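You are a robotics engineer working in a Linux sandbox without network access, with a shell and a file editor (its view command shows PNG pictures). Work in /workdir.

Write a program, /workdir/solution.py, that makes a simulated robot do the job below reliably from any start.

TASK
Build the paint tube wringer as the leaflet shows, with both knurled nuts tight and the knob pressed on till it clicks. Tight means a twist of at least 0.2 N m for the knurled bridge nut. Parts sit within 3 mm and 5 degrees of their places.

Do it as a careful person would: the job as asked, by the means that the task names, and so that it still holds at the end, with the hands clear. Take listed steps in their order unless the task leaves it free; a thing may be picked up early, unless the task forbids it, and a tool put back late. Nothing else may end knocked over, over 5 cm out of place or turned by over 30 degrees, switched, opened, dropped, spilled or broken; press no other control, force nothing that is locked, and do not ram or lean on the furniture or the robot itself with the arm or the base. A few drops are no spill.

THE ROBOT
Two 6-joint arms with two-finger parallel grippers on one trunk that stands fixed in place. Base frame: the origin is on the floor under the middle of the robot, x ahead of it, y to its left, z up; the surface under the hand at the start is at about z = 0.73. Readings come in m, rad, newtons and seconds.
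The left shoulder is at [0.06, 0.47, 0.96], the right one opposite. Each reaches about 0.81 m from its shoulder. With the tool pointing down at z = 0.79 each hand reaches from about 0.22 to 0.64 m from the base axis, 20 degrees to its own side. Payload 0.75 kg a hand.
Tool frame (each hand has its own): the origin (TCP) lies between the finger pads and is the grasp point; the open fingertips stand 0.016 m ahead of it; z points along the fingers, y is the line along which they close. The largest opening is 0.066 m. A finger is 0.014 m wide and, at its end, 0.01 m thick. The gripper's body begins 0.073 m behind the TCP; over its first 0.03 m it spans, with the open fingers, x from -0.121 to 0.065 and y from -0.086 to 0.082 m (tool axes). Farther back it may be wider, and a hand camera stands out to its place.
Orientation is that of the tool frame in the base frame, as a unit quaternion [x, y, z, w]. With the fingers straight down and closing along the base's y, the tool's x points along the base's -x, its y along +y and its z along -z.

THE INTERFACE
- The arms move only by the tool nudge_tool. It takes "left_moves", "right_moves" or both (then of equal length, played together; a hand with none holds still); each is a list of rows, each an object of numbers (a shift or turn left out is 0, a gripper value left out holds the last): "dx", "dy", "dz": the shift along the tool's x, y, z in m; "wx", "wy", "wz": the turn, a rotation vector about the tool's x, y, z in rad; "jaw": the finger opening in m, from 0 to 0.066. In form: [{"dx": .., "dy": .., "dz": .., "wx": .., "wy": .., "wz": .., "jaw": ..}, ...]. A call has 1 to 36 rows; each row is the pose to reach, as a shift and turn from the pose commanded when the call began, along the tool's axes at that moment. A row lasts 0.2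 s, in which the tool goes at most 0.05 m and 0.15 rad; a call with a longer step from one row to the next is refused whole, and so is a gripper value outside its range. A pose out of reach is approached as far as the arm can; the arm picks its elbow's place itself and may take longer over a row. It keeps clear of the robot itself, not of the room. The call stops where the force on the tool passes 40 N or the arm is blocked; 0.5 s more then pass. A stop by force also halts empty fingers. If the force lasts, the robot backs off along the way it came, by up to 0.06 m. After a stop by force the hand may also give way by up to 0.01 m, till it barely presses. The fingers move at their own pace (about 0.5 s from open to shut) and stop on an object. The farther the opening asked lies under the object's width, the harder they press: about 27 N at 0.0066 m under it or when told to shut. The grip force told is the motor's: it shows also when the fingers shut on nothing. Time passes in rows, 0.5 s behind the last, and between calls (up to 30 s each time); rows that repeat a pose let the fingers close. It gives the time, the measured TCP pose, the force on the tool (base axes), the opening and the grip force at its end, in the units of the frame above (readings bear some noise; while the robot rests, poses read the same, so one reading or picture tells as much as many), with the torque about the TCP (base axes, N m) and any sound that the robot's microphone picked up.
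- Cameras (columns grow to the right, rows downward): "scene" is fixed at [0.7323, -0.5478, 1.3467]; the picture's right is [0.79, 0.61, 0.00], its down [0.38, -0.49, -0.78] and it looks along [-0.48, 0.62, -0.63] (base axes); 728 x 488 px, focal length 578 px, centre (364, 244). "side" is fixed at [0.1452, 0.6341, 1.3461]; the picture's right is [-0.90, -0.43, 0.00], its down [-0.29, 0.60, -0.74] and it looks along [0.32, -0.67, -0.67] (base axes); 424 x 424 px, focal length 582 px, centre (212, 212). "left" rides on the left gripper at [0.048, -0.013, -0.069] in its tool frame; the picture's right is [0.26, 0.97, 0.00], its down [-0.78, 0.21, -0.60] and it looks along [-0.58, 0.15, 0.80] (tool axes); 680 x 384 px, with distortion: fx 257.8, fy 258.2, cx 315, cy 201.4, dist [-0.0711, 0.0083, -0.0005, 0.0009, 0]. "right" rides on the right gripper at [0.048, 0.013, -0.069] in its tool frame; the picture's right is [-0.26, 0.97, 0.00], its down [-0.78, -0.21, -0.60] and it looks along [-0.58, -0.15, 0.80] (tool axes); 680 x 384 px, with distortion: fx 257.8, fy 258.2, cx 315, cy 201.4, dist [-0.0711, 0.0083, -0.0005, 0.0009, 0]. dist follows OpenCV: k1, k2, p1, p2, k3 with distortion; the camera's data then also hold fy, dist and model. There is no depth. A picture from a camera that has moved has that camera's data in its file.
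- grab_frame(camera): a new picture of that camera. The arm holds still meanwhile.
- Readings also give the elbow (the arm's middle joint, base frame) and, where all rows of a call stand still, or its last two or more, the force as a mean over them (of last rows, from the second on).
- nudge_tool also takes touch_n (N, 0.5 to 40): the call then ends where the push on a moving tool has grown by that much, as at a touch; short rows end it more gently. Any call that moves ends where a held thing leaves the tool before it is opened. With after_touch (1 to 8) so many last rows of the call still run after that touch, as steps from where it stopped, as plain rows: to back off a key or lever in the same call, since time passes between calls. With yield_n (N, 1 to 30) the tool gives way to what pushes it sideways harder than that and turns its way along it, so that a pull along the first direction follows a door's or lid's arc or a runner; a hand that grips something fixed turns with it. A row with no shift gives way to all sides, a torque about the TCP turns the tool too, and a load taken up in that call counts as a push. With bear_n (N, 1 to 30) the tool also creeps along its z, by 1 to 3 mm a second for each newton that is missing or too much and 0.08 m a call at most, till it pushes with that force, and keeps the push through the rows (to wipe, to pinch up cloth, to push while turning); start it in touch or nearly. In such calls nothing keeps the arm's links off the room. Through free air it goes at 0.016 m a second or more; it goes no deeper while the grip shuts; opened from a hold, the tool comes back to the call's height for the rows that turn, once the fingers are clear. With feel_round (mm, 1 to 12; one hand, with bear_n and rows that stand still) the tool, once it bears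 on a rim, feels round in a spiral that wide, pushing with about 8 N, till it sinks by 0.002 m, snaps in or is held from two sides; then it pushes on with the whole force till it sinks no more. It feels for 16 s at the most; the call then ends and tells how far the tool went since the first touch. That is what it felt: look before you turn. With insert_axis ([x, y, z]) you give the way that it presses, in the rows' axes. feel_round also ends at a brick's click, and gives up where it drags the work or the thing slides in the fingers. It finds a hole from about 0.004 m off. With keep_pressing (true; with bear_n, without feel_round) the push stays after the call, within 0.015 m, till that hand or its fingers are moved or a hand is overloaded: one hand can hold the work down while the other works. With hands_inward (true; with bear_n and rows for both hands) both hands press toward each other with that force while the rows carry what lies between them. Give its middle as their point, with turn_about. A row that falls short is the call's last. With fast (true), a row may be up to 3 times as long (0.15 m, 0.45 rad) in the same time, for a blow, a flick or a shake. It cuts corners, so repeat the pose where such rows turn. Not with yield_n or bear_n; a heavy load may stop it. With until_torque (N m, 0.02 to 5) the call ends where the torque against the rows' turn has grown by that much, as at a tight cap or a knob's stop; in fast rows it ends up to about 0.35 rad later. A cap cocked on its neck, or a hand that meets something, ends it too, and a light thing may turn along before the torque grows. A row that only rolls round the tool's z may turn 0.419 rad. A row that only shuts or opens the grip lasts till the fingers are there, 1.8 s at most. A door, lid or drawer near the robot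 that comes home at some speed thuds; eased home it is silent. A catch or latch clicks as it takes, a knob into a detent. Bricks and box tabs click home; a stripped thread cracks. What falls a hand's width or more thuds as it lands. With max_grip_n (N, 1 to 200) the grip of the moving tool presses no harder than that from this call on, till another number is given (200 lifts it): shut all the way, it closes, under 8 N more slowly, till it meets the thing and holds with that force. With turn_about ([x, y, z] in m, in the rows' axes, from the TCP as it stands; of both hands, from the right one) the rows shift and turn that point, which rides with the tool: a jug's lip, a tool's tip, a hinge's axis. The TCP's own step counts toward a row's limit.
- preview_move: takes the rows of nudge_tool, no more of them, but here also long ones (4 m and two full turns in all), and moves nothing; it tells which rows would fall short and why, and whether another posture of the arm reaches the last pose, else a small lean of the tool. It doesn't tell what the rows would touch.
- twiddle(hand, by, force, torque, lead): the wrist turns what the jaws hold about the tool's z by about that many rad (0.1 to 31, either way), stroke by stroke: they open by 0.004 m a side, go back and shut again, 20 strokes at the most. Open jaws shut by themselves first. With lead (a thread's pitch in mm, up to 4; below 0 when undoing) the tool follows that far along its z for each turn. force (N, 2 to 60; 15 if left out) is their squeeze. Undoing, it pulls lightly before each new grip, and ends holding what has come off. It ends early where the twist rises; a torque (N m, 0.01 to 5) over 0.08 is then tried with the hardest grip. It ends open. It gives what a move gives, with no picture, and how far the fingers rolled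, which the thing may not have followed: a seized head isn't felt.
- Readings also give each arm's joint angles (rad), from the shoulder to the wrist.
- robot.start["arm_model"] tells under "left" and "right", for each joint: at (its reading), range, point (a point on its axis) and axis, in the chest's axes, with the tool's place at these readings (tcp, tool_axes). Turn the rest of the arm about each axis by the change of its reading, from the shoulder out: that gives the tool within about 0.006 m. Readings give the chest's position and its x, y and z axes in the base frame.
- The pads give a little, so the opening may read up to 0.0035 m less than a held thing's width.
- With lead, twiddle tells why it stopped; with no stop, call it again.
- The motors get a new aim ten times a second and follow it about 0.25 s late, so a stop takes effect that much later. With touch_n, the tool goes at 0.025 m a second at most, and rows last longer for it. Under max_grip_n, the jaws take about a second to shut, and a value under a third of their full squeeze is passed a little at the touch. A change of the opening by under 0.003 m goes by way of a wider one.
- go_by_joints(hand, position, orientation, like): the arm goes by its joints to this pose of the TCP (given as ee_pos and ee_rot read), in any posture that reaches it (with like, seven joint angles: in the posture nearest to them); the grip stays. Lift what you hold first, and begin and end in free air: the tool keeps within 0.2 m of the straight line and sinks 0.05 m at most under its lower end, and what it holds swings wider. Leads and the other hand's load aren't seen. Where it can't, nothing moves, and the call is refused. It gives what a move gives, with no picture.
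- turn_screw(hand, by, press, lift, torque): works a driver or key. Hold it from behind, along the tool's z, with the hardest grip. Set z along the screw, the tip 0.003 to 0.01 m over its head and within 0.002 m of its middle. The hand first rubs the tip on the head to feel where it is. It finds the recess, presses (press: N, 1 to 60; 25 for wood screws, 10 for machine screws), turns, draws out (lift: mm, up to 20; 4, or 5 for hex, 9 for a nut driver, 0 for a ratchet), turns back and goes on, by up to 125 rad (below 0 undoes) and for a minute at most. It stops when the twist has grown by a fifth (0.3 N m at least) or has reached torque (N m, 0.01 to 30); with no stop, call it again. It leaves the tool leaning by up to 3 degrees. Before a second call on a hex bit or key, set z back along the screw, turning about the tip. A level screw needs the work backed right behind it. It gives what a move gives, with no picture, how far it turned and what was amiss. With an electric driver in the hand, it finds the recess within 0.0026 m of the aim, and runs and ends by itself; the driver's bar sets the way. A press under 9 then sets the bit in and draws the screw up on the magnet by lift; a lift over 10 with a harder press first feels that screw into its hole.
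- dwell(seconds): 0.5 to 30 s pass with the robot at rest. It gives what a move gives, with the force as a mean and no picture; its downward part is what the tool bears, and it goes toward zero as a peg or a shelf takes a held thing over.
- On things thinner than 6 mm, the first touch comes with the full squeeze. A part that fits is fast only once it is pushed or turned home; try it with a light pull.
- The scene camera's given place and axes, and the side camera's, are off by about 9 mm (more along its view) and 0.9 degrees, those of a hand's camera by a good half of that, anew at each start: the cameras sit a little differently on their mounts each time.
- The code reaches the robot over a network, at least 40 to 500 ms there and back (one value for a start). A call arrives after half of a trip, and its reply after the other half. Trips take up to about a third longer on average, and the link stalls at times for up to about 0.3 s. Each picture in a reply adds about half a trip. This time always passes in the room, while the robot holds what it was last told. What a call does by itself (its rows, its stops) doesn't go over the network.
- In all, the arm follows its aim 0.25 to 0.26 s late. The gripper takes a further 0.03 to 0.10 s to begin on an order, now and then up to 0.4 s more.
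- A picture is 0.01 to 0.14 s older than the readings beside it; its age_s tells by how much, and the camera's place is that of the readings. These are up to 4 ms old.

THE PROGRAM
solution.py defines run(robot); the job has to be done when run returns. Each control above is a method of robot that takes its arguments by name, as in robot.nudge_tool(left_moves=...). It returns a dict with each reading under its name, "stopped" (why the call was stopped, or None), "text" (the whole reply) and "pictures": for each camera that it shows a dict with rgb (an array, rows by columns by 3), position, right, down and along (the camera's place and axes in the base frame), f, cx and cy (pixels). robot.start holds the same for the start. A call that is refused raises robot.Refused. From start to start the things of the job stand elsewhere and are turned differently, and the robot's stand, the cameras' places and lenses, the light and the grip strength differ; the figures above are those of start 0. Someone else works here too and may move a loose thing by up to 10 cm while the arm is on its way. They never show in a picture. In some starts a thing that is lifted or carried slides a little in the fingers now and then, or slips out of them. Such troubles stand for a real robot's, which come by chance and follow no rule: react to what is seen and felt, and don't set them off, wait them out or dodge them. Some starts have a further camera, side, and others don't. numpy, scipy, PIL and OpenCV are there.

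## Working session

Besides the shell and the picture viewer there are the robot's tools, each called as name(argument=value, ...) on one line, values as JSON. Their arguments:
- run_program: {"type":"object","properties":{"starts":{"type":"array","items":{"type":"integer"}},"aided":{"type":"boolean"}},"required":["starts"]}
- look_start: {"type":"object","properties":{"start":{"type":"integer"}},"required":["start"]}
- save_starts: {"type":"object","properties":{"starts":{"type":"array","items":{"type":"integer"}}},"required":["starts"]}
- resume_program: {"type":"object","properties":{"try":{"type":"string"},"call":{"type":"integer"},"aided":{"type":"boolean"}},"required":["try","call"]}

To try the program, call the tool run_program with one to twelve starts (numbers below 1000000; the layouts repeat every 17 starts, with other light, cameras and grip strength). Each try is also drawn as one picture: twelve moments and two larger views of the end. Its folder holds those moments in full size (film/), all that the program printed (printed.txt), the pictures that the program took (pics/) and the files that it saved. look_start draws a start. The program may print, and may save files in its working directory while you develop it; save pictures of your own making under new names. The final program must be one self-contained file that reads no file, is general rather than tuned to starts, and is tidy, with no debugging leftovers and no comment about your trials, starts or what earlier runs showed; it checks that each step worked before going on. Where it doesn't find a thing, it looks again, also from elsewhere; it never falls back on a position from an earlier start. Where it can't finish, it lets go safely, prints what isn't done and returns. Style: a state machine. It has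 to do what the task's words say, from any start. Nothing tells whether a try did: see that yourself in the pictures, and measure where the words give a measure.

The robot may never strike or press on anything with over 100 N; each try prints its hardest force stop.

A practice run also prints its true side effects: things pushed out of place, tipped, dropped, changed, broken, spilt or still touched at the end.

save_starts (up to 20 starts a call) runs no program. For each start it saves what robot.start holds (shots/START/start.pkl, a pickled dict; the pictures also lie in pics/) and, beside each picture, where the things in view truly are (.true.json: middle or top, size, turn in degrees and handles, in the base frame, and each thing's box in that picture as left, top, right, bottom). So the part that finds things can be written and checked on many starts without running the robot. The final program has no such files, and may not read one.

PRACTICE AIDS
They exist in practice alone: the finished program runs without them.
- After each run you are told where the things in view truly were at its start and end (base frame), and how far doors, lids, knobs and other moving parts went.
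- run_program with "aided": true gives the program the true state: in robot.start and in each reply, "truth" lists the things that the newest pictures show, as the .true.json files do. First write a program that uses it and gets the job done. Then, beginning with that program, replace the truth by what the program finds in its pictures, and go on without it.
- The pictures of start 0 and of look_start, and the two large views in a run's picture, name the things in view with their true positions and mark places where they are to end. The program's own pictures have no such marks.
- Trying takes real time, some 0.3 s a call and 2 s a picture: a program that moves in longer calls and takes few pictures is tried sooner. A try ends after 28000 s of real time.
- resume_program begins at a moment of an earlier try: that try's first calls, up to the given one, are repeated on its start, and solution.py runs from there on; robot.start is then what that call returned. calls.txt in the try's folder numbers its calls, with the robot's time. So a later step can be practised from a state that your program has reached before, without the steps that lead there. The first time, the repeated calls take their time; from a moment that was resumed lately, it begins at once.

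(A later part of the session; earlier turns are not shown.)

View /workdir/v/a.png

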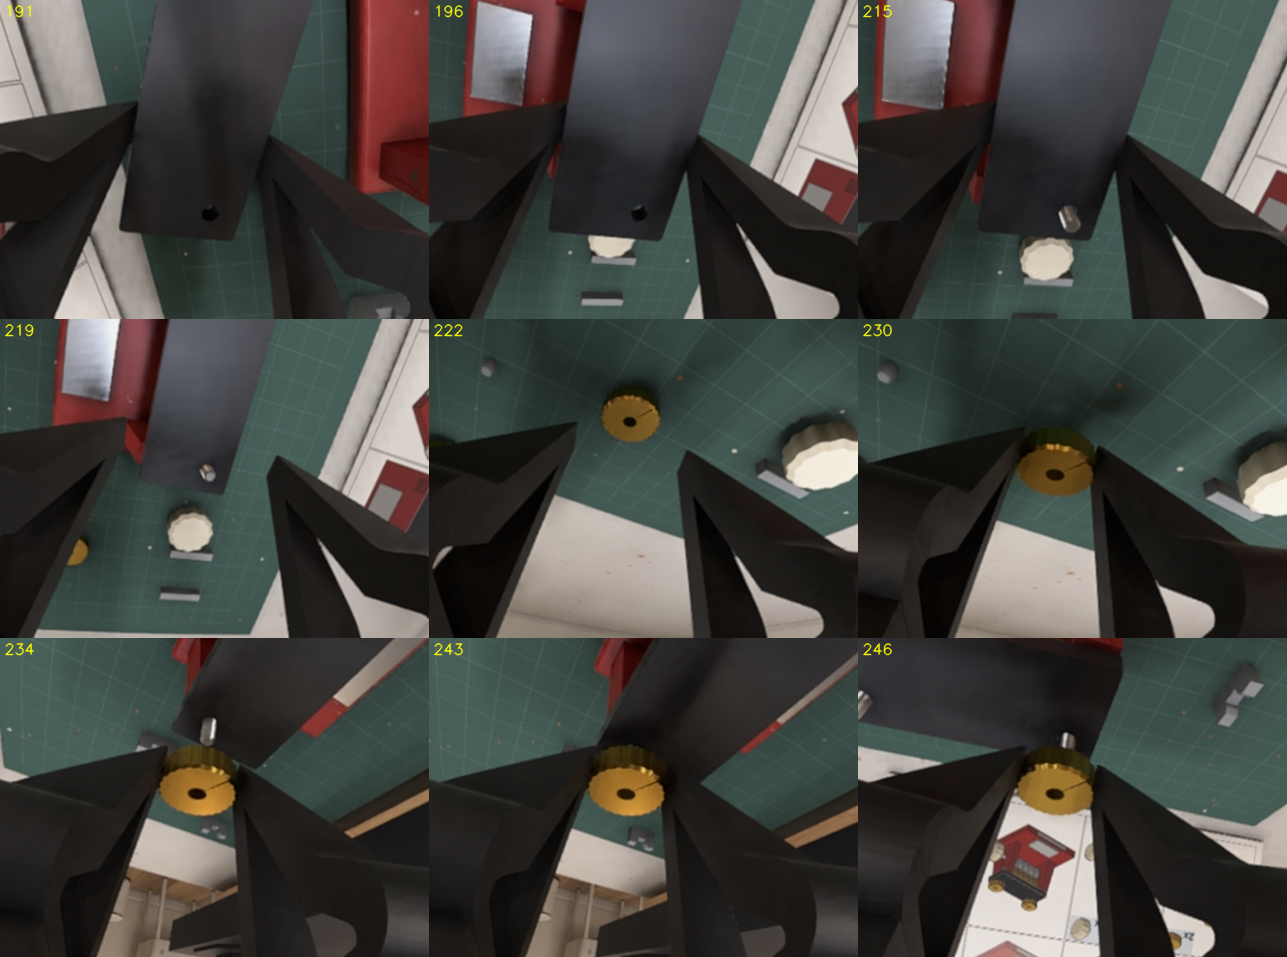

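```bash
cd /workdir; cat runs/051_start173/pics/243_left.json; echo; sed -n 108,392p solution.py
```

```text
{"position": [0.3999, -0.0069, 0.8962], "right": [-0.8879, -0.4391, -0.1372], "down": [-0.3583, 0.473, 0.8048], "along": [-0.2885, 0.7638, -0.5774], "f": 257.8, "cx": 315.0, "cy": 201.4, "fy": 258.2, "dist": [-0.0711, 0.0083, -0.0005, 0.0009, 0], "model": "radial", "age_s": 0.086}
# ---------------------------------------------------------------------------------------------- pictures

MAT_HALF = np.array([0.17, 0.26])
MAT_HEIGHT = 0.738
TABLE = -0.008
PITCH = 0.02
GRID_X = np.arange(-0.15, 0.151, PITCH)
GRID_Y = np.arange(-0.24, 0.241, PITCH)
GRID = np.array([[[x, y, 0], [0, PITCH, 0]] for x in GRID_X for y in GRID_Y[:-1]]
                + [[[x, y, 0], [PITCH, 0, 0]] for x in GRID_X[:-1] for y in GRID_Y])


def sample(image, pixels):
    """The image's values at these pixel places; zero outside it."""
    flat = pixels.reshape(-1, 2).astype(np.float32)
    count = len(flat)
    flat = np.concatenate([flat, np.zeros((256 - count % 256, 2), np.float32)]).reshape(-1, 256, 2)
    out = cv2.remap(image, flat, None, cv2.INTER_LINEAR, borderMode=cv2.BORDER_CONSTANT)
    return out.reshape((-1,) + image.shape[2:])[:count].reshape(pixels.shape[:-1] + image.shape[2:])


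def shrink(mask, size):
    return cv2.erode(mask.astype(np.uint8), np.ones((size, size), np.uint8)) > 0


def grow(mask, size):
    return cv2.dilate(mask.astype(np.uint8), np.ones((size, size), np.uint8)) > 0


class View:
    """One picture, its lens and the place of its camera."""

    def __init__(self, picture):
        self.rgb = np.asarray(picture["rgb"])
        self.focal = np.array([picture["f"], picture.get("fy", picture["f"])], float)
        self.centre = np.array([picture["cx"], picture["cy"]], float)
        self.dist = np.array(picture.get("dist", [0] * 5), float)
        axes = np.c_[picture["right"], picture["down"], picture["along"]]
        self.read = pose(nearest_rotation(axes), picture["position"])
        self.place = self.read
        self.height, self.width = self.rgb.shape[:2]
        self.located = False
        self.tool = None
        self.fingers = np.zeros((self.height, self.width), bool)
        self.mat_colour = None

    @cached_property
    def soft(self):
        return cv2.GaussianBlur(self.rgb.astype(np.float32), (0, 0), 0.7)

    def green(self):
        r, g, b = np.moveaxis(self.soft, 2, 0)
        total = r + g + b + 12
        return (g - r > 0.035 * total) & (g - b > 0.005 * total)

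    def pale(self):
        """Pixels much brighter than the mat and of little colour, as the table's are."""
        rgb, green = self.soft, self.green()
        level = np.median(rgb[green].sum(1)) if green.any() else 200
        return (rgb.sum(2) > 1.5 * level) & (rgb[..., 0] < 1.45 * rgb[..., 2]) & ~green

    def tinted(self, tint, points):
        """Which of the points look like this material. The mat's colour is the white balance."""
        colours = sample(self.soft, self.project(points))
        r, g, b = np.moveaxis(np.log((colours + 4) / (self.mat_colour + 4)), -1, 0)
        light, warm, yellow = (r + g + b) / 3, r - g, g - b
        plain = (warm > 0.12) & (warm < 0.45) & (yellow < 0.15)
        glare = plain & (light > 0.85) & (warm < 0.265) | (colours[..., :2].min(-1) > 243)
        return {"red": (warm > 0.65) & (yellow < 0.25),
                "gold": (warm > 0.12) & (yellow > 0.15) & (yellow > warm - 0.2),
                "black": plain & (light < 0.42) & (yellow < warm - 0.27),
                "cream": plain & (light > 0.45) & (yellow > warm - 0.305) | glare,
                "grey": plain & (light > 0.1)}[tint]

    def _distort(self, x, y):
        k1, k2, p1, p2, k3 = self.dist
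        r2 = np.minimum(x * x + y * y, 6)
        gain = 1 + r2 * (k1 + r2 * (k2 + r2 * k3))
        return gain, 2 * p1 * x * y + p2 * (r2 + 2 * x * x), p1 * (r2 + 2 * y * y) + 2 * p2 * x * y

    def project(self, points, place=None):
        place = self.place if place is None else place
        local = (np.asarray(points, float) - place[:3, 3]) @ place[:3, :3]
        depth = np.maximum(local[..., 2], 1e-4)
        x, y = local[..., 0] / depth, local[..., 1] / depth
        gain, dx, dy = self._distort(x, y)
        return np.stack([x * gain + dx, y * gain + dy], -1) * self.focal + self.centre

    def rays(self, pixels):
        """Directions in the camera's axes."""
        seen = (np.asarray(pixels, float) - self.centre) / self.focal
        x, y = seen[..., 0], seen[..., 1]
        for _ in range(8):
            gain, dx, dy = self._distort(x, y)
            x, y = (seen[..., 0] - dx) / gain, (seen[..., 1] - dy) / gain
        return np.stack([x, y, np.ones_like(x)], -1)

    def shows(self, points, margin=2):
        """Which of the points lie in the picture, clear of the hand's own fingers."""
        points = np.asarray(points, float)
        ahead = unit(points - self.place[:3, 3]) @ self.place[:3, 2] > 0.4
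        u, v = np.moveaxis(self.project(points), -1, 0)
        inside = ahead & (u >= margin) & (v >= margin) & (u < self.width - 1 - margin) & (v < self.height - 1 - margin)
        return inside & ~self.fingers[np.where(inside, v, 0).round().astype(int), np.where(inside, u, 0).round().astype(int)]


class GridFit:
    """Finds where a camera truly is from the mat's printed grid."""

    def __init__(self, view):
        self.view = view
        self.mat = view.green()
        self.inner = shrink(self.mat, 3).astype(np.float32)
        self.light = np.log(view.rgb.astype(np.float32).sum(2) + 20)

    def run(self, guess, blind):
        """Sets the view's place; blind means that the guess may be degrees and centimetres off."""
        view = self.view
        view.place = guess
        if blind:
            view.located = self._lock() and self._refine((4, 2)) and self._choose_cell(guess) and self._refine((2, 2))
        else:
            view.located = self._refine((4, 2, 2))
            miss = gap(view.place, guess)
            view.located = view.located and norm(miss[:3]) < 7 * MM and norm(miss[3:]) < 0.03
        if not view.located:
            view.place = guess
        return view.located

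    def _lines(self, span):
        """Model points on the grid, where each was seen, and the direction across its line."""
        view = self.view
        points = GRID[:, 0, None] + GRID[:, 1, None] * np.linspace(0.12, 0.88, 13)[None, :, None]
        points = points[view.shows(points[:, 6])]
        pixels = view.project(points)
        along = pixels[:, -1] - pixels[:, 0]
        across = unit(along[:, ::-1] * [-1, 1])
        beside = points[:, 6] + unit(points[:, -1] - points[:, 0])[:, [1, 0, 2]] * PITCH
        spacing = np.abs(((view.project(beside) - pixels[:, 6]) * across).sum(1))
        use = (sample(self.inner, pixels[:, 6]) > 0.9) & (norm(along) > 5) & (spacing > 7)
        points, pixels, across, spacing = points[use, 6], pixels[use], across[use], spacing[use]
        if len(points) == 0:
            return points, pixels[:, 6], across
        steps = np.arange(-span - 3, span + 3.01, 0.5)
        probe = pixels[:, :, None] + steps[None, None, :, None] * across[:, None, None]
        light, on_mat = sample(self.light, probe), sample(self.inner, probe) > 0.99
        light = cv2.GaussianBlur(light.reshape(-1, len(steps)), (7, 1), 1.2).reshape(light.shape)
        rise, fall = light[..., 5:-5] - light[..., :-10], light[..., 5:-5] - light[..., 10:]
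        valid = on_mat[..., 5:-5] & on_mat[..., :-10] & on_mat[..., 10:]
        steps, count = steps[5:-5], valid.sum(1)
        ridge = (np.clip(np.minimum(rise, fall) / 2 + (rise + fall) / 4, -0.15, 0.15) * valid).sum(1)
        ridge = ridge / np.maximum(count, 1) * (count >= 7) * (np.abs(steps) < spacing[:, None] / 2)
        rows, top = np.arange(len(ridge)), ridge[:, 1:-1].argmax(1) + 1
        a, b, c = ridge[rows, top - 1], ridge[rows, top], ridge[rows, top + 1]
        offset = steps[top] + 0.25 * (a - c) / np.minimum(a - 2 * b + c, -1e-9)
        good = (b > 0.008) & (b >= a) & (b >= c) & (a > 0) & (c > 0)
        return points[good], (pixels[:, 6] + offset[:, None] * across)[good], across[good]

    def _refine(self, spans):
        view, start = self.view, self.view.place
        trust = 1 / np.r_[[0.01] * 3, [0.05] * 3] ** 2
        for span in spans:
            points, seen, across = self._lines(span)
            if len(points) < 30:
                return False
            scale = span / 3 if span > 2 else 0.35

            def errors(place):
                return ((view.project(points, place) - seen) * across).sum(1)

            for _ in range(3):
                error = errors(view.place)
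                slope = np.stack([(errors(stepped(view.place, e * 1e-5)) - error) / 1e-5 for e in np.eye(6)], 1)
                weight = 1 / (scale ** 2 + error ** 2)
                normal = slope.T @ (slope * weight[:, None]) + np.diag(trust)
                pull = slope.T @ (weight * error) + gap(view.place, start) * trust
                view.place = stepped(view.place, -np.linalg.solve(normal, pull))
        view.information = normal
        close = np.abs(errors(view.place)) < 0.5
        return close.sum() >= 30 and close.mean() > 0.8

    def _ridges(self):
        """Rays through bright line pixels on the mat, and the normals of the planes that hold those lines."""
        view = self.view
        ridge = cv2.GaussianBlur(self.light, (0, 0), 0.9) - cv2.GaussianBlur(self.light, (0, 0), 2.2)
        ridge = np.clip(ridge * shrink(self.mat, 7), -0.03, 0.03)
        du, dv = cv2.Sobel(ridge, -1, 1, 0), cv2.Sobel(ridge, -1, 0, 1)
        uu, uv, vv = (cv2.GaussianBlur(k, (0, 0), 3) for k in (du * du, du * dv, dv * dv))
        v, u = np.nonzero((np.hypot(uu - vv, 2 * uv) > 0.55 * (uu + vv)) & (ridge > 0.004))
        every = max(1, len(u) // 4000)
        u, v = u[::every], v[::every]
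        slant = np.arctan2(2 * uv[v, u], uu[v, u] - vv[v, u]) / 2
        rays = view.rays(np.c_[u, v])
        return unit(rays), unit(np.cross(rays, view.rays(np.c_[u - np.sin(slant), v + np.cos(slant)])))

    def _lock(self):
        """The camera's axes from the lines' directions, its height from their spacing, its place within a cell."""
        view = self.view
        rays, normals = self._ridges()
        if len(rays) < 100:
            return False
        rot = view.place[:3, :3]
        for scale in (0.1, 0.1, 0.05, 0.05, 0.03, 0.03, 0.02, 0.02):
            turned = normals @ rot.T
            family = (np.abs(turned[:, 1]) < np.abs(turned[:, 0])).astype(int)
            error, slope = (turned * np.eye(3)[family]).sum(1), np.cross(turned, np.eye(3)[family])
            weight = 1 / (1 + (error / scale) ** 2) ** 2
            normal = slope.T @ (slope * weight[:, None]) + 1e-3 * np.eye(3)
            rot = turn(-np.linalg.solve(normal, slope.T @ (weight * error))) @ rot
        use = np.abs(error) < 0.15
        rays, family = rays[use] @ rot.T, family[use]
        if min((family == 0).sum(), (family == 1).sum()) < 20:
            return False
        x_axis, y_axis = (self._vanishing(rays[family == k], k) for k in (0, 1))
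        fix = nearest_rotation(np.array([x_axis, y_axis, np.cross(x_axis, y_axis)]))
        rays = rays @ fix.T
        steep = rays[:, 2] < -0.55
        rays, family = rays[steep], family[steep]
        if min((family == 0).sum(), (family == 1).sum()) < 20:
            return False
        heights = view.place[2, 3] + np.arange(-0.03, 0.03, 0.0005)
        spread = np.where(family == 1, rays[:, 0], rays[:, 1]) / -rays[:, 2]
        waves = np.exp(2j * np.pi * np.outer(heights, spread) / PITCH)
        waves = np.c_[waves[:, family == 1].mean(1), waves[:, family == 0].mean(1)]
        best = np.abs(waves).sum(1).argmax()
        xy = np.array([GRID_X[0], GRID_Y[0]]) - np.angle(waves[best]) * PITCH / (2 * np.pi)
        xy += PITCH * np.round((view.place[:2, 3] - xy) / PITCH)
        view.place = pose(fix @ rot, [*xy, heights[best]])
        return True

    @staticmethod
    def _vanishing(rays, k):
        """The direction near axis k about which the rays bunch most sharply into lines."""
        rays, best = rays[::max(1, len(rays) // 700)], np.zeros(2)
        for side, rise, width in ((0.005, 0.008, 0.003), (0.001, 0.0016, 0.002)):
            tries = best + np.array([[i * side, j * rise] for i in range(-5, 6) for j in range(-10, 11)])
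            angles = np.arctan2(rays[:, 1 - k] - tries[:, :1] * rays[:, k], tries[:, 1:] * rays[:, k] - rays[:, 2])
            size = int(np.pi / width) + 1
            bins = np.clip((angles + np.pi / 2) / width, 0, size - 1).astype(int) + size * np.arange(len(tries))[:, None]
            counts = np.bincount(bins.ravel(), minlength=size * len(tries)).reshape(len(tries), size)
            best = tries[((counts[:, 1:] + counts[:, :-1]) ** 2).sum(1).argmax()]
        axis = np.zeros(3)
        axis[k], axis[1 - k], axis[2] = 1, best[0], best[1]
        return unit(axis)

    def _choose_cell(self, guess):
        """The grid repeats; the mat's outline tells by how many whole cells the place is off."""
        view = self.view
        cells = np.stack(np.meshgrid(np.arange(-0.24, 0.241, PITCH), np.arange(-0.33, 0.331, PITCH), [0.0]), -1)
        cells = cells.reshape(-1, 3)
        points = cells[:, None] + np.array([[i, j, 0] for i in (-5, 0, 5) for j in (-5, 0, 5)]) * MM
        votes = sample(self.inner - 0.4 * view.pale().astype(np.float32), view.project(points))
        votes = (votes * view.shows(points)).mean(1)
        shifts = PITCH * np.array([[i, j, 0] for i in range(-3, 4) for j in range(-3, 4)])
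        scores = np.array([votes[(np.abs(cells + s)[:, :2] < MAT_HALF).all(1)].sum()
                           - (norm(view.place[:3, 3] + s - guess[:3, 3]) / 0.025) ** 2 / 2 for s in shifts])
        view.place = shifted(view.place, shifts[scores.argmax()])
        return np.diff(np.sort(scores))[-1] > 1.5


def mat_in(views):
    """How well the mat shows in these views, and its pose in the robot's base frame, to a centimetre or two."""
    step = 0.005
    xs, ys = np.arange(0.0, 0.9, step), np.arange(-0.7, 0.7, step)
    best = (-np.inf, None)
    marks = [view.green().astype(np.float32) - 0.5 * view.pale().astype(np.float32) for view in views]
    for yaw in np.radians(np.arange(-30, 31, 2)):
        points = np.stack(np.meshgrid(xs, ys, [MAT_HEIGHT], indexing="ij"), -1)[:, :, 0] @ rot_z(yaw).T
        votes = sum(sample(mark, view.project(points)) * view.shows(points) for mark, view in zip(marks, views))
        size = tuple(int(n) | 1 for n in np.round(2 * MAT_HALF[::-1] / step))
        score = cv2.blur(votes.astype(np.float32), size, borderType=cv2.BORDER_CONSTANT)
        if score.max() > best[0]:
            best = (score.max(), pose(rot_z(yaw), points[score >= 0.998 * score.max()].mean(0)))
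    return best


def find_mat(robot):
    pictures = robot.start["pictures"]
    for _ in range(3):
        score, mat = mat_in([View(picture) for picture in pictures.values()])
        if score > 0.15:
            return mat
        pictures = {camera: robot.grab_frame(camera=camera)["pictures"][camera] for camera in pictures}
    raise Trouble("the work mat is not in view")
```

```bash
cd /workdir; sed -n 546,880p solution.py
```

```text
# ---------------------------------------------------------------------------------------------- the kit

SLOT_X, STUD_X, STUD_Y, STUD_TOP, CHEEK_TOP = 20.0, 37.0, 40.0, 93.3, 74.0
BRIDGE_THICK = 9.0
SHAFT_END = 67.6
ALONG_SHAFT = turn([np.pi / 2, 0, 0])


def frame_shape():
    bodies = [block((-55, 59.6), (-57.8, 57.8), (5, 15)), block((-49.3, -20.6), (-25.3, 25.3), (15, 19.5)),
              prism([(-9.7, 15), (52, 15), (46, CHEEK_TOP), (2, CHEEK_TOP)], (46, 49.7))]
    for side in (-1, 1):
        faces = (34.2 * side, 46 * side)
        bodies += [prism([(-9.7, 15), (15.7, 15), (15.7, 69), (13.8, CHEEK_TOP), (2, CHEEK_TOP)], faces),
                   prism([(52, 15), (24.3, 15), (24.3, 69), (26.2, CHEEK_TOP), (46, CHEEK_TOP)], faces),
                   block((14, 26), faces, (15, 33.7)),
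                   rod((2.7, CHEEK_TOP), (2.7, STUD_TOP - 1), (1.8, STUD_TOP), sides=12, at=(STUD_X, STUD_Y * side))]
    return Shape(bodies, step=3)


def roller_shape(long_end):
    return Shape([rod((10.8, -32.5), (10.8, 32.5)), rod((3, -44.3), (3.8, -43.3), (3.8, long_end - 1), (3, long_end), sides=12)])


FRAME = frame_shape()
STEEL, BRASS = roller_shape(SHAFT_END), roller_shape(44.3)
BRIDGE = Shape([block((-23, 23), (-51.9, 51.9), (0, BRIDGE_THICK))] + [block((-10, -4), (y - 4, y + 4), (-8, 0)) for y in (-40, 40)],
               [(ring(3.2, z, 12, (10, y)), way * EZ) for y in (-STUD_Y, STUD_Y) for z, way in ((BRIDGE_THICK, 1), (0, -1))])
NUT = Shape([rod((13.2, 4), (13.85, 4.8), (13.85, 13.2), (13.2, 14), sides=32), rod((6.5, 0), (6.5, 4), sides=16)],
            [(ring(3.2, 14, 12), EZ), (ring(3.2, 0, 12), -EZ)])
KNOB = Shape([rod((18.8, 8), (18.8, 19.8), (16, 23), sides=36), rod((9.5, 0), (9.5, 8), sides=20)], [(ring(4, 0, 10), -EZ)])


FIXTURES = Shape([block((x - 15, x + 15), (y - 5, y + 5), (0, 19)) for x in (-60, 40) for y in (134, 216)]
                 + [block((46, 88), (y - 5, y + 5), (0, 9)) for y in (-145, -195)] + [rod((4, 0), (4, 12), sides=8, at=(-105, -165))], step=20)
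ROBOT_FRONT = 0.185
ROBOT_SLAB = Shape([block((-300, 179), (-700, 700), (770, 836))], step=500)


def spread_about(place, deviations, origin):
    """The covariance at an origin, in the outer axes, of deviations along and about the axes of a place."""
    lever = np.kron(np.eye(2), place[:3, :3])
    lever[:3, 3:] = np.cross(place[:3, :3].T, origin - place[:3, 3]).T
    return lever @ np.diag(np.asarray(deviations) ** 2) @ lever.T


# ---------------------------------------------------------------------------------------------- arms

UPPER_ARM, ELBOW_OFFSET, FOREARM, HAND = 0.3059, 0.1959, 0.300, 0.1998
REACH, EASY_REACH = 0.592, 0.58
OPEN = 0.066
MOST_TRIM = np.array([0, 0, 0, 0.04, 0.025, 0.05])
ROW_KEYS = ("dx", "dy", "dz", "wx", "wy", "wz")


def forward(shoulder, q):
    """Tool pose for the angles of waist, shoulder, elbow, forearm roll, wrist bend and wrist roll."""
    waist = rot_z(q[0])
    forearm = waist @ rot_y(q[1] + q[2])
    tool = forearm @ rot_z(q[3]) @ rot_y(q[4]) @ rot_z(q[5])
    upper = waist @ rot_y(q[1] + ELBOW_OFFSET)[:, 2]
    return pose(tool, shoulder + upper * UPPER_ARM + forearm[:, 2] * FOREARM + tool[:, 2] * HAND)


def backward(shoulder, tool):
    """The joint angles for a tool pose, with the elbow up."""
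    wrist = tool[:3, 3] - tool[:3, 2] * HAND - shoulder
    span = np.clip(norm(wrist), 0.05, UPPER_ARM + FOREARM - 1e-6)
    waist, slope = np.arctan2(wrist[1], wrist[0]), np.arctan2(np.hypot(wrist[0], wrist[1]), wrist[2])
    upper = slope - np.arccos((UPPER_ARM ** 2 + span ** 2 - FOREARM ** 2) / (2 * UPPER_ARM * span)) - ELBOW_OFFSET
    fore = slope + np.arccos((FOREARM ** 2 + span ** 2 - UPPER_ARM ** 2) / (2 * FOREARM * span))
    rest = (rot_z(waist) @ rot_y(fore)).T @ tool[:3, :3]
    return np.array([waist, upper, fore - upper, np.arctan2(rest[1, 2], rest[0, 2]),
                     np.arccos(np.clip(rest[2, 2], -1, 1)), np.arctan2(rest[2, 1], -rest[2, 0])])


class Calibration:
    """Turns an arm's read joint angles into its true pose: joint zeros, the arm's foot, the camera's mount."""

    SPREAD = np.r_[0.02, 0.01, 0.01, 0.05, 0.04, 0.06, 0.03, 0.03, 0.005, 0.005, 0.005, 0.03, [0.006] * 3, [0.007] * 3]

    def __init__(self, shoulder, base, mount):
        self.shoulder, self.base_guess, self.mount_guess = shoulder, base, mount
        self.sightings = []
        self._set(np.zeros(18))

    def _set(self, values):
        self.values, self.zeros = values, values[:6]
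        self.base = stepped(self.base_guess, values[6:12])
        self.mount = stepped(self.mount_guess, values[12:])

    def tool(self, q):
        return self.base @ forward(self.shoulder, q + self.zeros)

    def joints(self, tool):
        return backward(self.shoulder, inverse(self.base) @ tool) - self.zeros

    def add(self, q, view):
        lever = np.eye(6)
        lever[:3, 3:] = np.cross(np.eye(3), view.place[:3, 2] * 0.085).T
        spread = lever @ np.linalg.inv(view.information) @ lever.T + np.diag(np.r_[[0.25 * MM] * 3, [0.0008] * 3] ** 2)
        self.sightings.append((q, view.place, np.linalg.cholesky(np.linalg.inv(spread)).T @ lever))

        def errors(values):
            self._set(values)
            misses = [weight @ gap(place, self.tool(q) @ self.mount) for q, place, weight in self.sightings]
            return np.concatenate(misses + [values / self.SPREAD])

        self._set(least_squares(errors, self.values, x_scale=self.SPREAD, loss="soft_l1", f_scale=3, max_nfev=8).x)


class Friction:
    """How far each joint trails its command: a sag, and a dead band against the way it moves."""

    def __init__(self):
        self.state = np.c_[[0, -18, -9, 0, 0, 0], [5.5, 14, 5.5, 2.5, 3, 3.5]] * 1e-3
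        self.spread = np.array([np.diag([5e-3, 2.5e-3]) ** 2] * 6)

    def lag(self, ways):
        return self.state[:, 0] + ways * self.state[:, 1]

    def unsettle(self, amount):
        self.spread += np.diag([amount, amount / 3]) ** 2

    def learn(self, ways, lags, noise):
        for j in np.nonzero(np.abs(ways) > 0.9)[0]:
            row = np.array([1, ways[j]])
            gain = self.spread[j] @ row / (row @ self.spread[j] @ row + noise ** 2)
            self.state[j] += gain * np.clip(lags[j] - row @ self.state[j], -0.012, 0.012)
            self.spread[j] -= np.outer(gain, row @ self.spread[j])
        self.state[:, 1] = np.clip(self.state[:, 1], 0.001, 0.03)


class Arm:
    """One arm with its camera. Poses given to it and taken from it are true ones, in the mat's frame."""

    def __init__(self, robot, side, mat, sounds):
        start = robot.start
        self.robot, self.side = robot, side
        self.outward = 1 if side == "left" else -1
        self.shoulder = np.array(start["chest position"]) + start["arm_model"][side]["point"][1]
        self.sounds = sounds
        self.note(start)
        self.command = self.read
        self.model = Calibration(self.shoulder, inverse(mat), inverse(self.read) @ View(start["pictures"][side]).read)
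        self.friction = Friction()
        self.ways, self.trim = np.zeros((2, 6))
        self.aim = self.q
        self.touch_up = np.eye(4)
        self.mat_colours = []

    def note(self, reply):
        self.read = pose(Rotation.from_quat(reply[self.side + "_ee_rot"]).as_matrix(), reply[self.side + "_ee_pos"])
        self.q = backward(self.shoulder, self.read)
        self.opening = reply[self.side + "_gripper_width"]
        self.torque = np.array(reply[self.side + "_ft_torque"])
        self.sounds += [line for line in reply.get("text", "").splitlines() if line.startswith("heard")]
        self.reply = reply
        return reply

    @property
    def tool(self):
        return self.touch_up @ self.model.tool(self.q)

    @property
    def root(self):
        return carry(self.model.base, self.shoulder)

    def joints(self, tool):
        return self.model.joints(inverse(self.touch_up) @ tool)

    def stretch(self, tool):
        return norm(tool[:3, 3] - tool[:3, 2] * HAND - self.root)

    def reaches(self, tool, limit=REACH, least_bend=0.3):
        if not 0.25 < self.stretch(tool) < limit:
            return False
        q = self.joints(tool)
        return q[1] < 1.195 and abs(q[3]) < 2.0 and least_bend < q[4] < 2.1 and abs(q[5]) < 2.95

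    def pulled_in(self, tool):
        """The pose, moved toward the shoulder as far as it is out of reach."""
        while self.stretch(tool) > REACH + 0.008:
            tool = shifted(tool, unit(self.root - tool[:3, 3] + tool[:3, 2] * HAND) * MM)
        return tool

    def way_through(self, goals):
        """The tool's poses on the way, and whether the wrist stays clear of its straight position."""
        route = np.array(self.route(self.q, goals, 0.012))
        smooth = route[:, 4].min() > min(0.25, self.q[4] - 0.02) and np.abs(route[:, 3]).max() < 2.3
        return [self.touch_up @ self.model.tool(q) for q in route], smooth

    def look(self, learn=False):
        """A picture from the hand camera, with the camera's true place."""
        view = View(self.robot.grab_frame(camera=self.side)["pictures"][self.side])
        view.fingers = finger_mask(view, self.model.mount, self.opening)
        guess = self.model.tool(self.q) @ self.model.mount
        fit = GridFit(view)
        if len(self.model.sightings) < 6 or not fit.run(guess, blind=False):
            fit.run(guess, blind=True)
            if len(self.model.sightings) >= 6 and norm(gap(view.place, guess)[:3]) > 8 * MM:
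                view.place, view.located = guess, False
        if view.located and learn:
            self.model.add(self.q, view)
        elif view.located:
            self.touch_up = view.place @ inverse(guess)
        else:
            view.place = self.touch_up @ guess
        view.tool = view.place @ inverse(self.model.mount)
        if learn or not self.mat_colours:
            green = view.green()
            self.mat_colours.append(np.median(view.soft[green], 0) if green.any() else [70, 90, 80])
        view.mat_colour = np.median(self.mat_colours, 0)
        return view

    def _route(self, start, goal, speed):
        """Joint angles along a straight line of the tool; the wrist roll goes the way its range allows."""
        a, b = forward(self.shoulder, start), forward(self.shoulder, goal)
        tip = turn_of(swing(a[:3, 2], b[:3, 2]))
        spin = abs(goal[5] - start[5]) + abs(goal[0] - start[0]) + abs(goal[3] - start[3]) + norm(tip)
        count = max(norm(b[:3, 3] - a[:3, 3]) / speed, spin / min(0.12, speed * 8))
        shares = np.arange(1, int(count) + 2) / (int(count) + 1)
        if count > 4:
            shares = np.r_[shares[0] / 3, shares[:-1], 1 - shares[0] / 3, 1 - shares[0] / 9, 1]
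        route = []
        for share in shares:
            q = backward(self.shoulder, pose(turn(tip * share) @ a[:3, :3], a[:3, 3] + share * (b - a)[:3, 3]))
            q[5] = start[5] + share * (goal[5] - start[5])
            route.append(q)
        return route

    def route(self, start, goals, speed):
        route = [start]
        for goal in goals:
            route += self._route(route[-1], self.joints(goal), speed)
        return route

    def _send(self, commands):
        """Plays commanded poses, split where a step or a call would be too long."""
        poses, last = [], self.command
        for command in commands:
            step = gap(command, last)
            parts = int(max(norm(step[:3]) / 0.048, norm(step[3:]) / 0.145)) + 1
            poses += [stepped(last, step * (k + 1) / parts) for k in range(parts)]
            last = command
        while poses:
            batch, poses = poses[:36], poses[36:]
            local = [inverse(self.command) @ p for p in batch]
            rows = [dict(zip(ROW_KEYS, np.r_[p[:3, 3], turn_of(p[:3, :3])].tolist())) for p in local]
            reply = self.note(self.robot.nudge_tool(**{self.side + "_moves": rows}))
            if reply["stopped"] or "short by" in reply["text"]:
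                self.command, self.aim = self.read, self.q
                raise Trouble(f"{reply['stopped'] or 'a pose was out of reach'}")
            self.command = batch[-1]

    def follow(self, route, wait=1):
        """Plays joint angles, each joint led by its friction. The first row is where the arm is meant to be now."""
        commands, held = [], route[0].copy()
        for q in route[1:]:
            moving = np.abs(q - held) > 0.0006
            self.ways = np.where(moving, np.sign(q - held), self.ways)
            held = np.where(moving, q, held)
            commands.append(forward(self.shoulder, q + self.trim + self.friction.lag(self.ways)))
        self.aim = route[-1]
        self.friction.unsettle(0.0008 + 0.006 * min(np.abs(route[-1] - route[0])[:5].max(), 0.6))
        self._send(commands + commands[-1:] * wait)

    def move(self, *goals, speed=0.03, free=True, wait=1):
        """Goes straight from goal to goal. Not free: the tool may touch something, so nothing is learnt from its lag."""
        route = self.route(self.q if free else self.aim, goals, speed)
        self.trim = self.trim * (not free)
        self.follow(route, wait)
        if free:
            lags = backward(self.shoulder, self.command) - self.q
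            self.friction.learn(self.ways, lags, 0.0015 + 0.12 * min(speed, np.abs(route[-1] - route[0]).max() / 3))

    def swing_round(self, tools, first, last, wait=1):
        """Carries the tool through some of these closely spaced poses; joints that hardly take part rest in the middle of their play."""
        route = np.array([self.joints(tool) for tool in tools])
        still = np.ptp(route, axis=0) < 0.005
        route[:, still], self.ways[still] = route[:, still].mean(0), 0
        self.follow(route[first:last + 1], wait)

    def bend(self, points, misses, axis):
        """Shifts points that ride with the tool across an axis by the wrist alone, whose joints stick least."""
        now = carry(self.model.tool(self.q), points)
        slopes = np.array([(carry(self.model.tool(self.q + 1e-4 * e), points) - now) / 1e-4 for e in np.eye(6)[3:]])
        slopes = sideways(slopes, axis).reshape(3, -1)
        step = np.r_[0, 0, 0, np.linalg.solve(slopes @ slopes.T + 1e-4 * np.eye(3), slopes @ misses.ravel())]
        trim = np.clip(self.trim + step, -MOST_TRIM, MOST_TRIM)
        command = forward(self.shoulder, backward(self.shoulder, self.command) + trim - self.trim)
        self.trim = trim
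        self._send([command] * 2)

    def wiggle(self, radius):
        """Circles the fingers twice by the wrist, to free a part that rests on an edge."""
        middle, commands = backward(self.shoulder, self.command), []
        for angle, share in zip(np.arange(20) * np.pi / 4, np.interp(np.arange(20), (-1, 4, 14, 18), (0, 1, 1, 0))):
            roll, bend = share * radius / HAND * np.array([np.sin(angle) / np.sin(self.q[4]), np.cos(angle)])
            commands.append(forward(self.shoulder, middle + [0, 0, 0, roll, bend, -roll * np.cos(self.q[4])]))
        self._send(commands)

    def settle(self, goal, points, axis, within, along=np.inf, tries=6):
        """Corrects the pose till points that ride with the tool are where the goal puts them, across and along an axis."""
        for left in range(tries, -1, -1):
            misses = carry(goal, points) - carry(self.tool, points)
            level, aside = abs(misses.mean(0) @ axis) < along, norm(sideways(misses, axis)).max()
            if level and aside < within:
                return True
            if left and level and (aside < 3 * MM or along == np.inf):
                self.bend(points, sideways(misses, axis), axis)
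            elif left:
                self.move(goal, speed=0.008)
        return False

    def relax(self):
        """Takes away what push the arm has on the thing that it holds or touches."""
        self.ways, self.trim = np.zeros((2, 6))
        self.follow([self.q] * 2)

    def set_jaws(self, opening):
        self.note(self.robot.nudge_tool(**{self.side + "_moves": [{"jaw": float(opening)}] * 3}))

    def reset_command(self, goal=None):
        """Goes by the joints to a pose in free air, so that the commanded pose is known exactly again."""
        self.aim = self.q if goal is None else self.joints(goal)
        self.command = forward(self.shoulder, self.aim + self.friction.lag(0))
        self.ways, self.trim = np.zeros((2, 6))
        self.note(self.robot.go_by_joints(hand=self.side, position=self.command[:3, 3].tolist(),
                                          orientation=Rotation.from_matrix(self.command[:3, :3]).as_quat().tolist(),
                                          like=self.reply[self.side + "_joint angles"]))


# ---------------------------------------------------------------------------------------------- grips
```

```bash
cd /workdir; sed -n 1358,1665p solution.py
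```

```text
TOUR = ((0, 0.06, 0.30, 0, 0, 0), (0, 0.06, 0.26, -50, 0, 0), (0, 0.06, 0.22, -100, 0, 0), (0, 0.06, 0.22, -40, 20, 0),
        (0, 0.06, 0.22, -10, 0, 25), (0, 0.06, 0.22, 20, -15, 0), (0, 0.06, 0.22, 60, 0, 0), (0, 0.06, 0.22, 100, 0, -10),
        (0, 0.06, 0.22, 40, 10, -20), (0, 0.06, 0.2, 0, 0, 0))
SWEEP = ((0.09, 0.03, -150), (0, 0.2, -150), (-0.08, 0.2, 0), (0, 0.1, 0), (-0.08, 0.1, 45), (0, 0.2, 90), (0.08, 0.27, 90), (0, 0.2, 150))
UNKNOWN = Shape([block((-200, 180), (-430, 400), (0, 97))], step=500)
CLEARANCE = 16 * MM
HOVER, LIFT = 0.045, 0.025
FINGERTIPS = np.array([[0, -0.02, 0.01], [0, 0.02, 0.01]])
AT_REST = np.array([4 * MM, 4 * MM, 0.6 * MM, 0.015, 0.015, 0.06])
CAMERA_DOUBT = np.array([1 * MM, 1 * MM, 1 * MM, 0.008, 0.008, 0.008])
FRAME_TOP = EZ * CHEEK_TOP * MM
FRAME_SEEN, FRAME_SURE = 0.38, 0.52
DRAW_STEP, HELD_BACK = 3 * MM, 6.5 * MM
JOGS = np.concatenate([np.diag([3 * MM, 3 * MM, 0, 0, 0, 0.04])[[0, 1, 5]] * sign for sign in (-1, 1)])
SNUG = np.array([0.3 * MM, 0.3 * MM, 0.3 * MM, 0.02, 0.012, 0.012])
IN_FINGERS = np.array([3 * MM, 0.3 * MM, 2.5 * MM, 0.05, 0.1, 0.012])
SINKING = np.array([0, 0, 2.5 * MM, 0, 0, 0])
SLIDES = [np.array([x * MM, 0, z * MM, 0, tip, 0]) for x, z, tip in ((-7, 0, 0), (7, 0, 0), (0, 5, 0), (0, 0, -0.15), (0, 0, 0.15))]


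class Part:
    """A thing of the job: where it is, who holds it how, and its seat on the frame.
    It comes to its seat from the side way_in and first meets the frame at the distance entry.
    A fitted part rides with the frame; once its step is done, it counts as a piece of the frame."""

    def __init__(self, name, kind, seat=None, way_in=EZ, entry=0.0):
        self.name, self.kind, self.seat, self.way_in, self.entry = name, kind, seat, way_in, entry
        self.place = self.arm = self.held = self.width = None
        self.match = 1.0
        self.lost, self.fitted, self.done = True, False, False


class Bench:
    """The two arms and all that is known about the things before them."""

    def __init__(self, robot, parts):
        mat = find_mat(robot)
        self.sounds = []
        self.arms = self.left, self.right = [Arm(robot, side, mat, self.sounds) for side in ("left", "right")]
        self.frame = Part("frame", frame_kind([]))
        self.parts = parts
        self.things = [self.frame, *parts]
        self.parked, self.mishaps = set(), []

    def solids(self, *without):
        known = [part for part in self.things if not (part.lost or part.done or part.arm or part in without)]
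        return [(ROBOT_SLAB, self.slab), (FIXTURES, np.eye(4))] + [(part.kind.shape, part.place) for part in known]

    @property
    def slab(self):
        """The robot's foot, from where its two shoulders have been found to be."""
        across = self.left.root - self.right.root
        rot = rot_z(np.arctan2(-across[0], across[1]))
        middle = np.mean([arm.root - rot @ arm.shoulder for arm in self.arms], 0)
        return pose(rot, [*middle[:2], -MAT_HEIGHT])

    def terrain(self, *without):
        return Terrain(self.solids(*without) + [(UNKNOWN, np.eye(4))] * any(part.lost for part in self.things), self.mishaps)

    def load_of(self, arm):
        return next((part for part in self.parts if part.arm is arm), None)

    def put(self, part, place):
        for rider in self.parts if part is self.frame else ():
            if rider.fitted:
                rider.place = place @ inverse(part.place) @ rider.place
        part.place, part.lost = place, False

    def build_in(self, part):
        part.fitted = part.done = True
        self.frame.kind = frame_kind([part for part in self.parts if part.done])

    def misfit(self, part):
        """How far the part is from its seat: along its way in, aside, and in tilt."""
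        place = inverse(self.frame.place) @ part.place
        offset, tilt = (place - part.seat)[:3, 3], angle_between(place[:3, 2], part.seat[:3, 2])
        tilt = min(tilt, np.pi - tilt) if part.kind is BRASS_KIND else tilt
        return offset @ part.way_in, norm(sideways(offset, part.way_in)), tilt

    def is_in(self, part):
        """Whether the part is in its place or part of the way in."""
        along, aside, _ = self.misfit(part)
        return aside < 7 * MM and -5 * MM < along < part.entry + 2 * MM

    # ------------------------------------------------------------------ going about

    def outline(self, arm):
        load = self.load_of(arm)
        points = [PALM, fingers(arm.opening)]
        return np.concatenate(points + [carry(load.held, load.kind.shape.points)] if load else points)

    def travel(self, arm, goal):
        """Takes the hand to a pose, as high over everything as it must and no higher."""
        terrain, points, stops = self.terrain(), self.outline(arm), [arm.tool, goal]
        way, smooth = arm.way_through(stops)
        if not smooth:
            stops[1:1] = [arm.pulled_in(pose(swing(end[:3, 2], -EZ) @ end[:3, :3], end[:3, 3])) for end in stops]
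            way, _ = arm.way_through(stops)
        height = max(tool[2, 3] + terrain.rise(carry(tool, points), CLEARANCE) for tool in way)
        corners = [arm.pulled_in(raised(stop, max(0.0, height - stop[2, 3]))) for k, stop in enumerate(stops)
                   if height > stop[2, 3] + MM or 0 < k < len(stops) - 1]
        self.parked.discard(arm)
        arm.move(*corners, goal, speed=0.022 if self.load_of(arm) else 0.032, wait=2)

    def park(self, arm):
        if arm not in self.parked:
            self.travel(arm, arm.model.base @ pose(DOWN, [0.33, 0.45 * arm.outward, 1.0]))
            self.parked.add(arm)

    def other(self, arm):
        return self.right if arm is self.left else self.left

    def withdraw(self, arm):
        """Backs the hand out of whatever went wrong into free air, and brings its command in order.
        A part that has slipped or holds on to the frame is let go."""
        load = self.load_of(arm)
        if load is not None:
            load.place = arm.tool @ load.held
            if not (self.holds(load) and self.draw_out(load)):
                load.arm, load.lost, load = None, True, None
        if load is None:
            arm.set_jaws(min(OPEN, arm.opening + RELEASE))
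        arm.relax()
        out = arm.pulled_in(backed(arm.tool, 0.03) if load is None else raised(arm.tool, LIFT))
        clear = arm.pulled_in(raised(out, max(0.0, self.terrain().rise(carry(out, self.outline(arm)), CLEARANCE))))
        arm.move(out, clear, speed=0.008, free=False)
        arm.reset_command()

    def vantage(self, arm, target, distance, yaw, lean=(0, 0), slide=0.0):
        """A pose from which the camera sees the target: leaning, or sliding toward the shoulder, till it is in reach."""
        out = unit((target - arm.root) * [1, 1, 0])
        heading = rot_z(np.arctan2(out[1], out[0]))
        terrain, points = self.terrain(), self.outline(arm)
        for k in range(14):
            tilt = np.radians([lean[0] * arm.outward, lean[1] - (0 if slide else 3.5 * k), 0])
            rot = turn(heading @ tilt) @ heading @ rot_z(np.radians(yaw) * arm.outward) @ DOWN
            camera = pose(rot) @ arm.model.mount
            tool = pose(rot, target - out * slide * k - distance * camera[:3, :3] @ unit([0, -0.3, 1]) - camera[:3, 3])
            tool = raised(tool, max(0.0, terrain.rise(carry(tool, points), CLEARANCE) + 0.01))
            if arm.reaches(tool, 0.578):
                return tool
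        return None

    def views_from(self, arm, stations, learn=False):
        views = []
        self.park(self.other(arm))
        for station in stations:
            tool = self.vantage(arm, *station)
            if tool is not None:
                self.travel(arm, tool)
                views.append(arm.look(learn))
        return views

    # ------------------------------------------------------------------ looking

    def calibrate(self, arm):
        """Shows the mat to the hand's camera from many postures, and gives the pictures."""
        stations = [(np.array([x, y * arm.outward, 0]), distance, yaw, lean, 0.02) for x, y, distance, yaw, *lean in TOUR]
        views = self.views_from(arm, stations, learn=True) + self.sweep(arm, learn=True)
        if len(arm.model.sightings) < 8:
            raise Trouble(f"the {arm.side} camera cannot make out the mat's grid")
        return [view for view in views if view.located]

    def sweep(self, arm, learn=False, twist=0):
        stations = [(np.array([x, y * arm.outward, 0]), 0.24, yaw + twist) for x, y, yaw in SWEEP]
        return self.views_from(arm, stations, learn)

    def hints(self, part):
        """Where to look first for a part seen before: where that was, and on the way into its seat."""
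        hints = [] if part.place is None else [[part.place]]
        if hints and part is not self.frame and norm((part.place - self.frame.place @ part.seat)[:3, 3]) < 0.08:
            hints.append([self.frame.place @ shifted(part.seat, part.way_in * part.entry * share) for share in (0, 0.5, 1)])
        return hints

    def could_lie(self, kind, terrain, place):
        """Whether a thing could be there: before the robot, and not in mid-air."""
        return (carry(inverse(self.slab), place[:3, 3])[0] > ROBOT_FRONT
                and terrain.rise(carry(place, kind.shape.points), 4 * MM, grazing=True) > -8 * MM)

    def recognise(self, views):
        """Searches the pictures for the things that are lost. True if none is left."""
        for part in self.things:
            if part.lost and (part is self.frame or not self.frame.lost):
                alike = [other for other in self.things if other.lost and other.kind is part.kind]
                hints = [hint for other in alike for hint in self.hints(other)]
                possible = partial(self.could_lie, part.kind, Terrain(self.solids()))
                for other, (place, _) in zip(alike, search(part.kind, views, self.solids(), len(alike), hints, possible)):
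                    self.put(other, place)
        return not any(part.lost for part in self.things)

    def find_lost(self, views=()):
        """Searches these pictures, then looks all over the table, again and again from other sides."""
        views, twists = list(views), [0, 45, -45]
        while not (views and self.recognise(views[-36:])):
            if not twists:
                raise Trouble("cannot find the " + " and the ".join(part.name for part in self.things if part.lost))
            twist = twists.pop(0)
            views += [view for arm in sorted(self.arms, key=lambda arm: arm in self.parked) for view in self.sweep(arm, twist=twist)]

    def relocate(self, part, arm):
        """Finds a thing that is no longer where it was: first close by, then all over the table."""
        part.lost = True
        self.find_lost(self.views_from(arm, [(part.place[:3, 3] * [1, 1, 0], 0.25, yaw) for yaw in (-70, 0, 70)]))

    def measure(self, part, view, spread=AT_REST, spans=(10, 6, 3)):
        """Corrects a lying part's pose from a close picture. Gives the match, or zero if it is not there."""
        place, score = rate(part.kind, part.place, [view], self.solids(part), spread, spans, least_cover=0.4)
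        if score < 0.25:
            return 0.0
        part.place = place
        return score

    def measure_frame(self, view, arm):
        """Corrects where the frame stands; where no grid was seen, also the height and lean of the camera."""
        frame, shape, load = self.frame.place, self.frame.kind.shape, self.load_of(arm)
        others = self.solids(self.frame) + ([(load.kind.shape, view.tool @ load.held)] if load else [])
        spread = np.diag(FLAT ** 2) + spread_about(view.place, CAMERA_DOUBT / (6 if view.located else 1), frame[:3, 3])
        fits = [fit(shape, frame, [view], spread, others, spans) for spans in ((5, 3), (14, 9, 5, 3))]
        if best_of(fits)[1] < FRAME_SURE:
            fits += [fit(shape, stepped(frame, jog), [view], spread, others, (9, 5, 3)) for jog in JOGS]
        place, score = most_telling(shape, fits, [view], others)
        if score < FRAME_SEEN:
            self.frame.lost = True
            raise Trouble("the frame is not where it was")
        self.put(self.frame, pose(rot_z(yaw_of(place)), carry(place, FRAME_TOP) * [1, 1, 0]))
        fix = self.frame.place @ inverse(place)
        arm.touch_up, view.place, view.tool = fix @ arm.touch_up, fix @ view.place, fix @ view.tool

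    @staticmethod
    def holds(part):
        return part.width - 4.5 * MM < part.arm.opening < part.width + 3.5 * MM

    def measure_load(self, part, view):
        """Corrects how the part sits between the fingers. It is taken to have slid only where that matches clearly better."""
        if not self.holds(part):
            raise Trouble(f"the {part.name} left the fingers")

        def fitted(deviations, slide=0 * SNUG):
            guess = view.tool @ stepped(part.held, slide)
            spread = spread_about(view.tool, deviations, guess[:3, 3]) + np.diag(SINKING ** 2)
            return fit(part.kind.shape, guess, [view], spread, self.solids(), (12, 6, 3))

        snug, loose = fitted(SNUG), fitted(IN_FINGERS)
        if max(snug[1], loose[1]) < 0.8 * part.match:
            loose = best_of([loose] + [fitted(IN_FINGERS, slide) for slide in SLIDES])
        place, score = loose if loose[1] > 1.12 * snug[1] else snug
        part.held, part.place, part.match = inverse(view.tool) @ place, place, score

    # ------------------------------------------------------------------ taking and leaving

    def pick(self, part, choice):
        """Takes a part up. False if it was not where it had been seen."""
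        arm, grip = choice.arm, choice.grip
        part.place = choice.tool @ inverse(grip.tool)
        self.mishaps.append(choice.tool)
        self.park(self.other(arm))
        arm.set_jaws(grip.opening)
        self.travel(arm, backed(choice.tool, HOVER))
        match, tool = self.measure(part, arm.look()), part.place @ grip.tool
        if not match or norm((tool - choice.tool)[:3, 3]) > 5 * MM:
            self.mishaps.pop()
            if match < 0.4:
                self.relocate(part, arm)
            return False
        for distance in (0.02, 0.007, 0.0):
            arm.move(backed(tool, distance), speed=0.008)
        arm.settle(tool, FINGERTIPS, EZ, 1.0 * MM, 1.3 * MM)
        if norm(gap(arm.tool, tool)[:3]) > 4 * MM:
            raise Trouble(f"the fingers did not get round the {part.name}")
        held = inverse(arm.tool) @ part.place
        arm.set_jaws(0)
        part.arm, part.width, part.match = arm, grip.width, 0.55
        part.held = part.kind.between_jaws(held)
        if not self.draw_out(part):
            raise Trouble(f"the {part.name} has jammed")
        arm.move(arm.pulled_in(raised(arm.tool, LIFT)), speed=0.01)
        self.measure_load(part, arm.look())
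        self.mishaps.pop()
        return True

    def draw_out(self, part):
        """Draws a held part out of its place, if it is in it, in short steps.
        False if it holds on, as a nut in its thread does: a harder pull would drag the frame."""
        if self.is_in(part):
            arm, start, way = part.arm, part.arm.tool, self.frame.place[:3, :3] @ part.way_in
            arm.relax()
            for distance in np.arange(DRAW_STEP, part.entry - self.misfit(part)[0] + 12 * MM, DRAW_STEP):
                goal = arm.pulled_in(shifted(start, distance * way))
                arm.move(goal, speed=0.004, free=False)
                if (goal - arm.tool)[:3, 3] @ way > HELD_BACK:
                    arm.relax()
                    return False
        return True

    def let_go(self, part):
        arm = part.arm
        part.place = arm.tool @ part.held
        arm.relax()
        arm.set_jaws(min(OPEN, part.width + RELEASE))
        part.arm = None
        tool = arm.tool
        arm.move(backed(tool, 0.012), backed(tool, HOVER), speed=0.01)

    def lay_down(self, part, puts):
        """Puts the held part on the mat where a hand can best take it on to one of the puts."""
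        arm = part.arm
        hold = Choice(0.0, arm, Grip(inverse(part.held), part.width, part.width + RELEASE), arm.tool)
```

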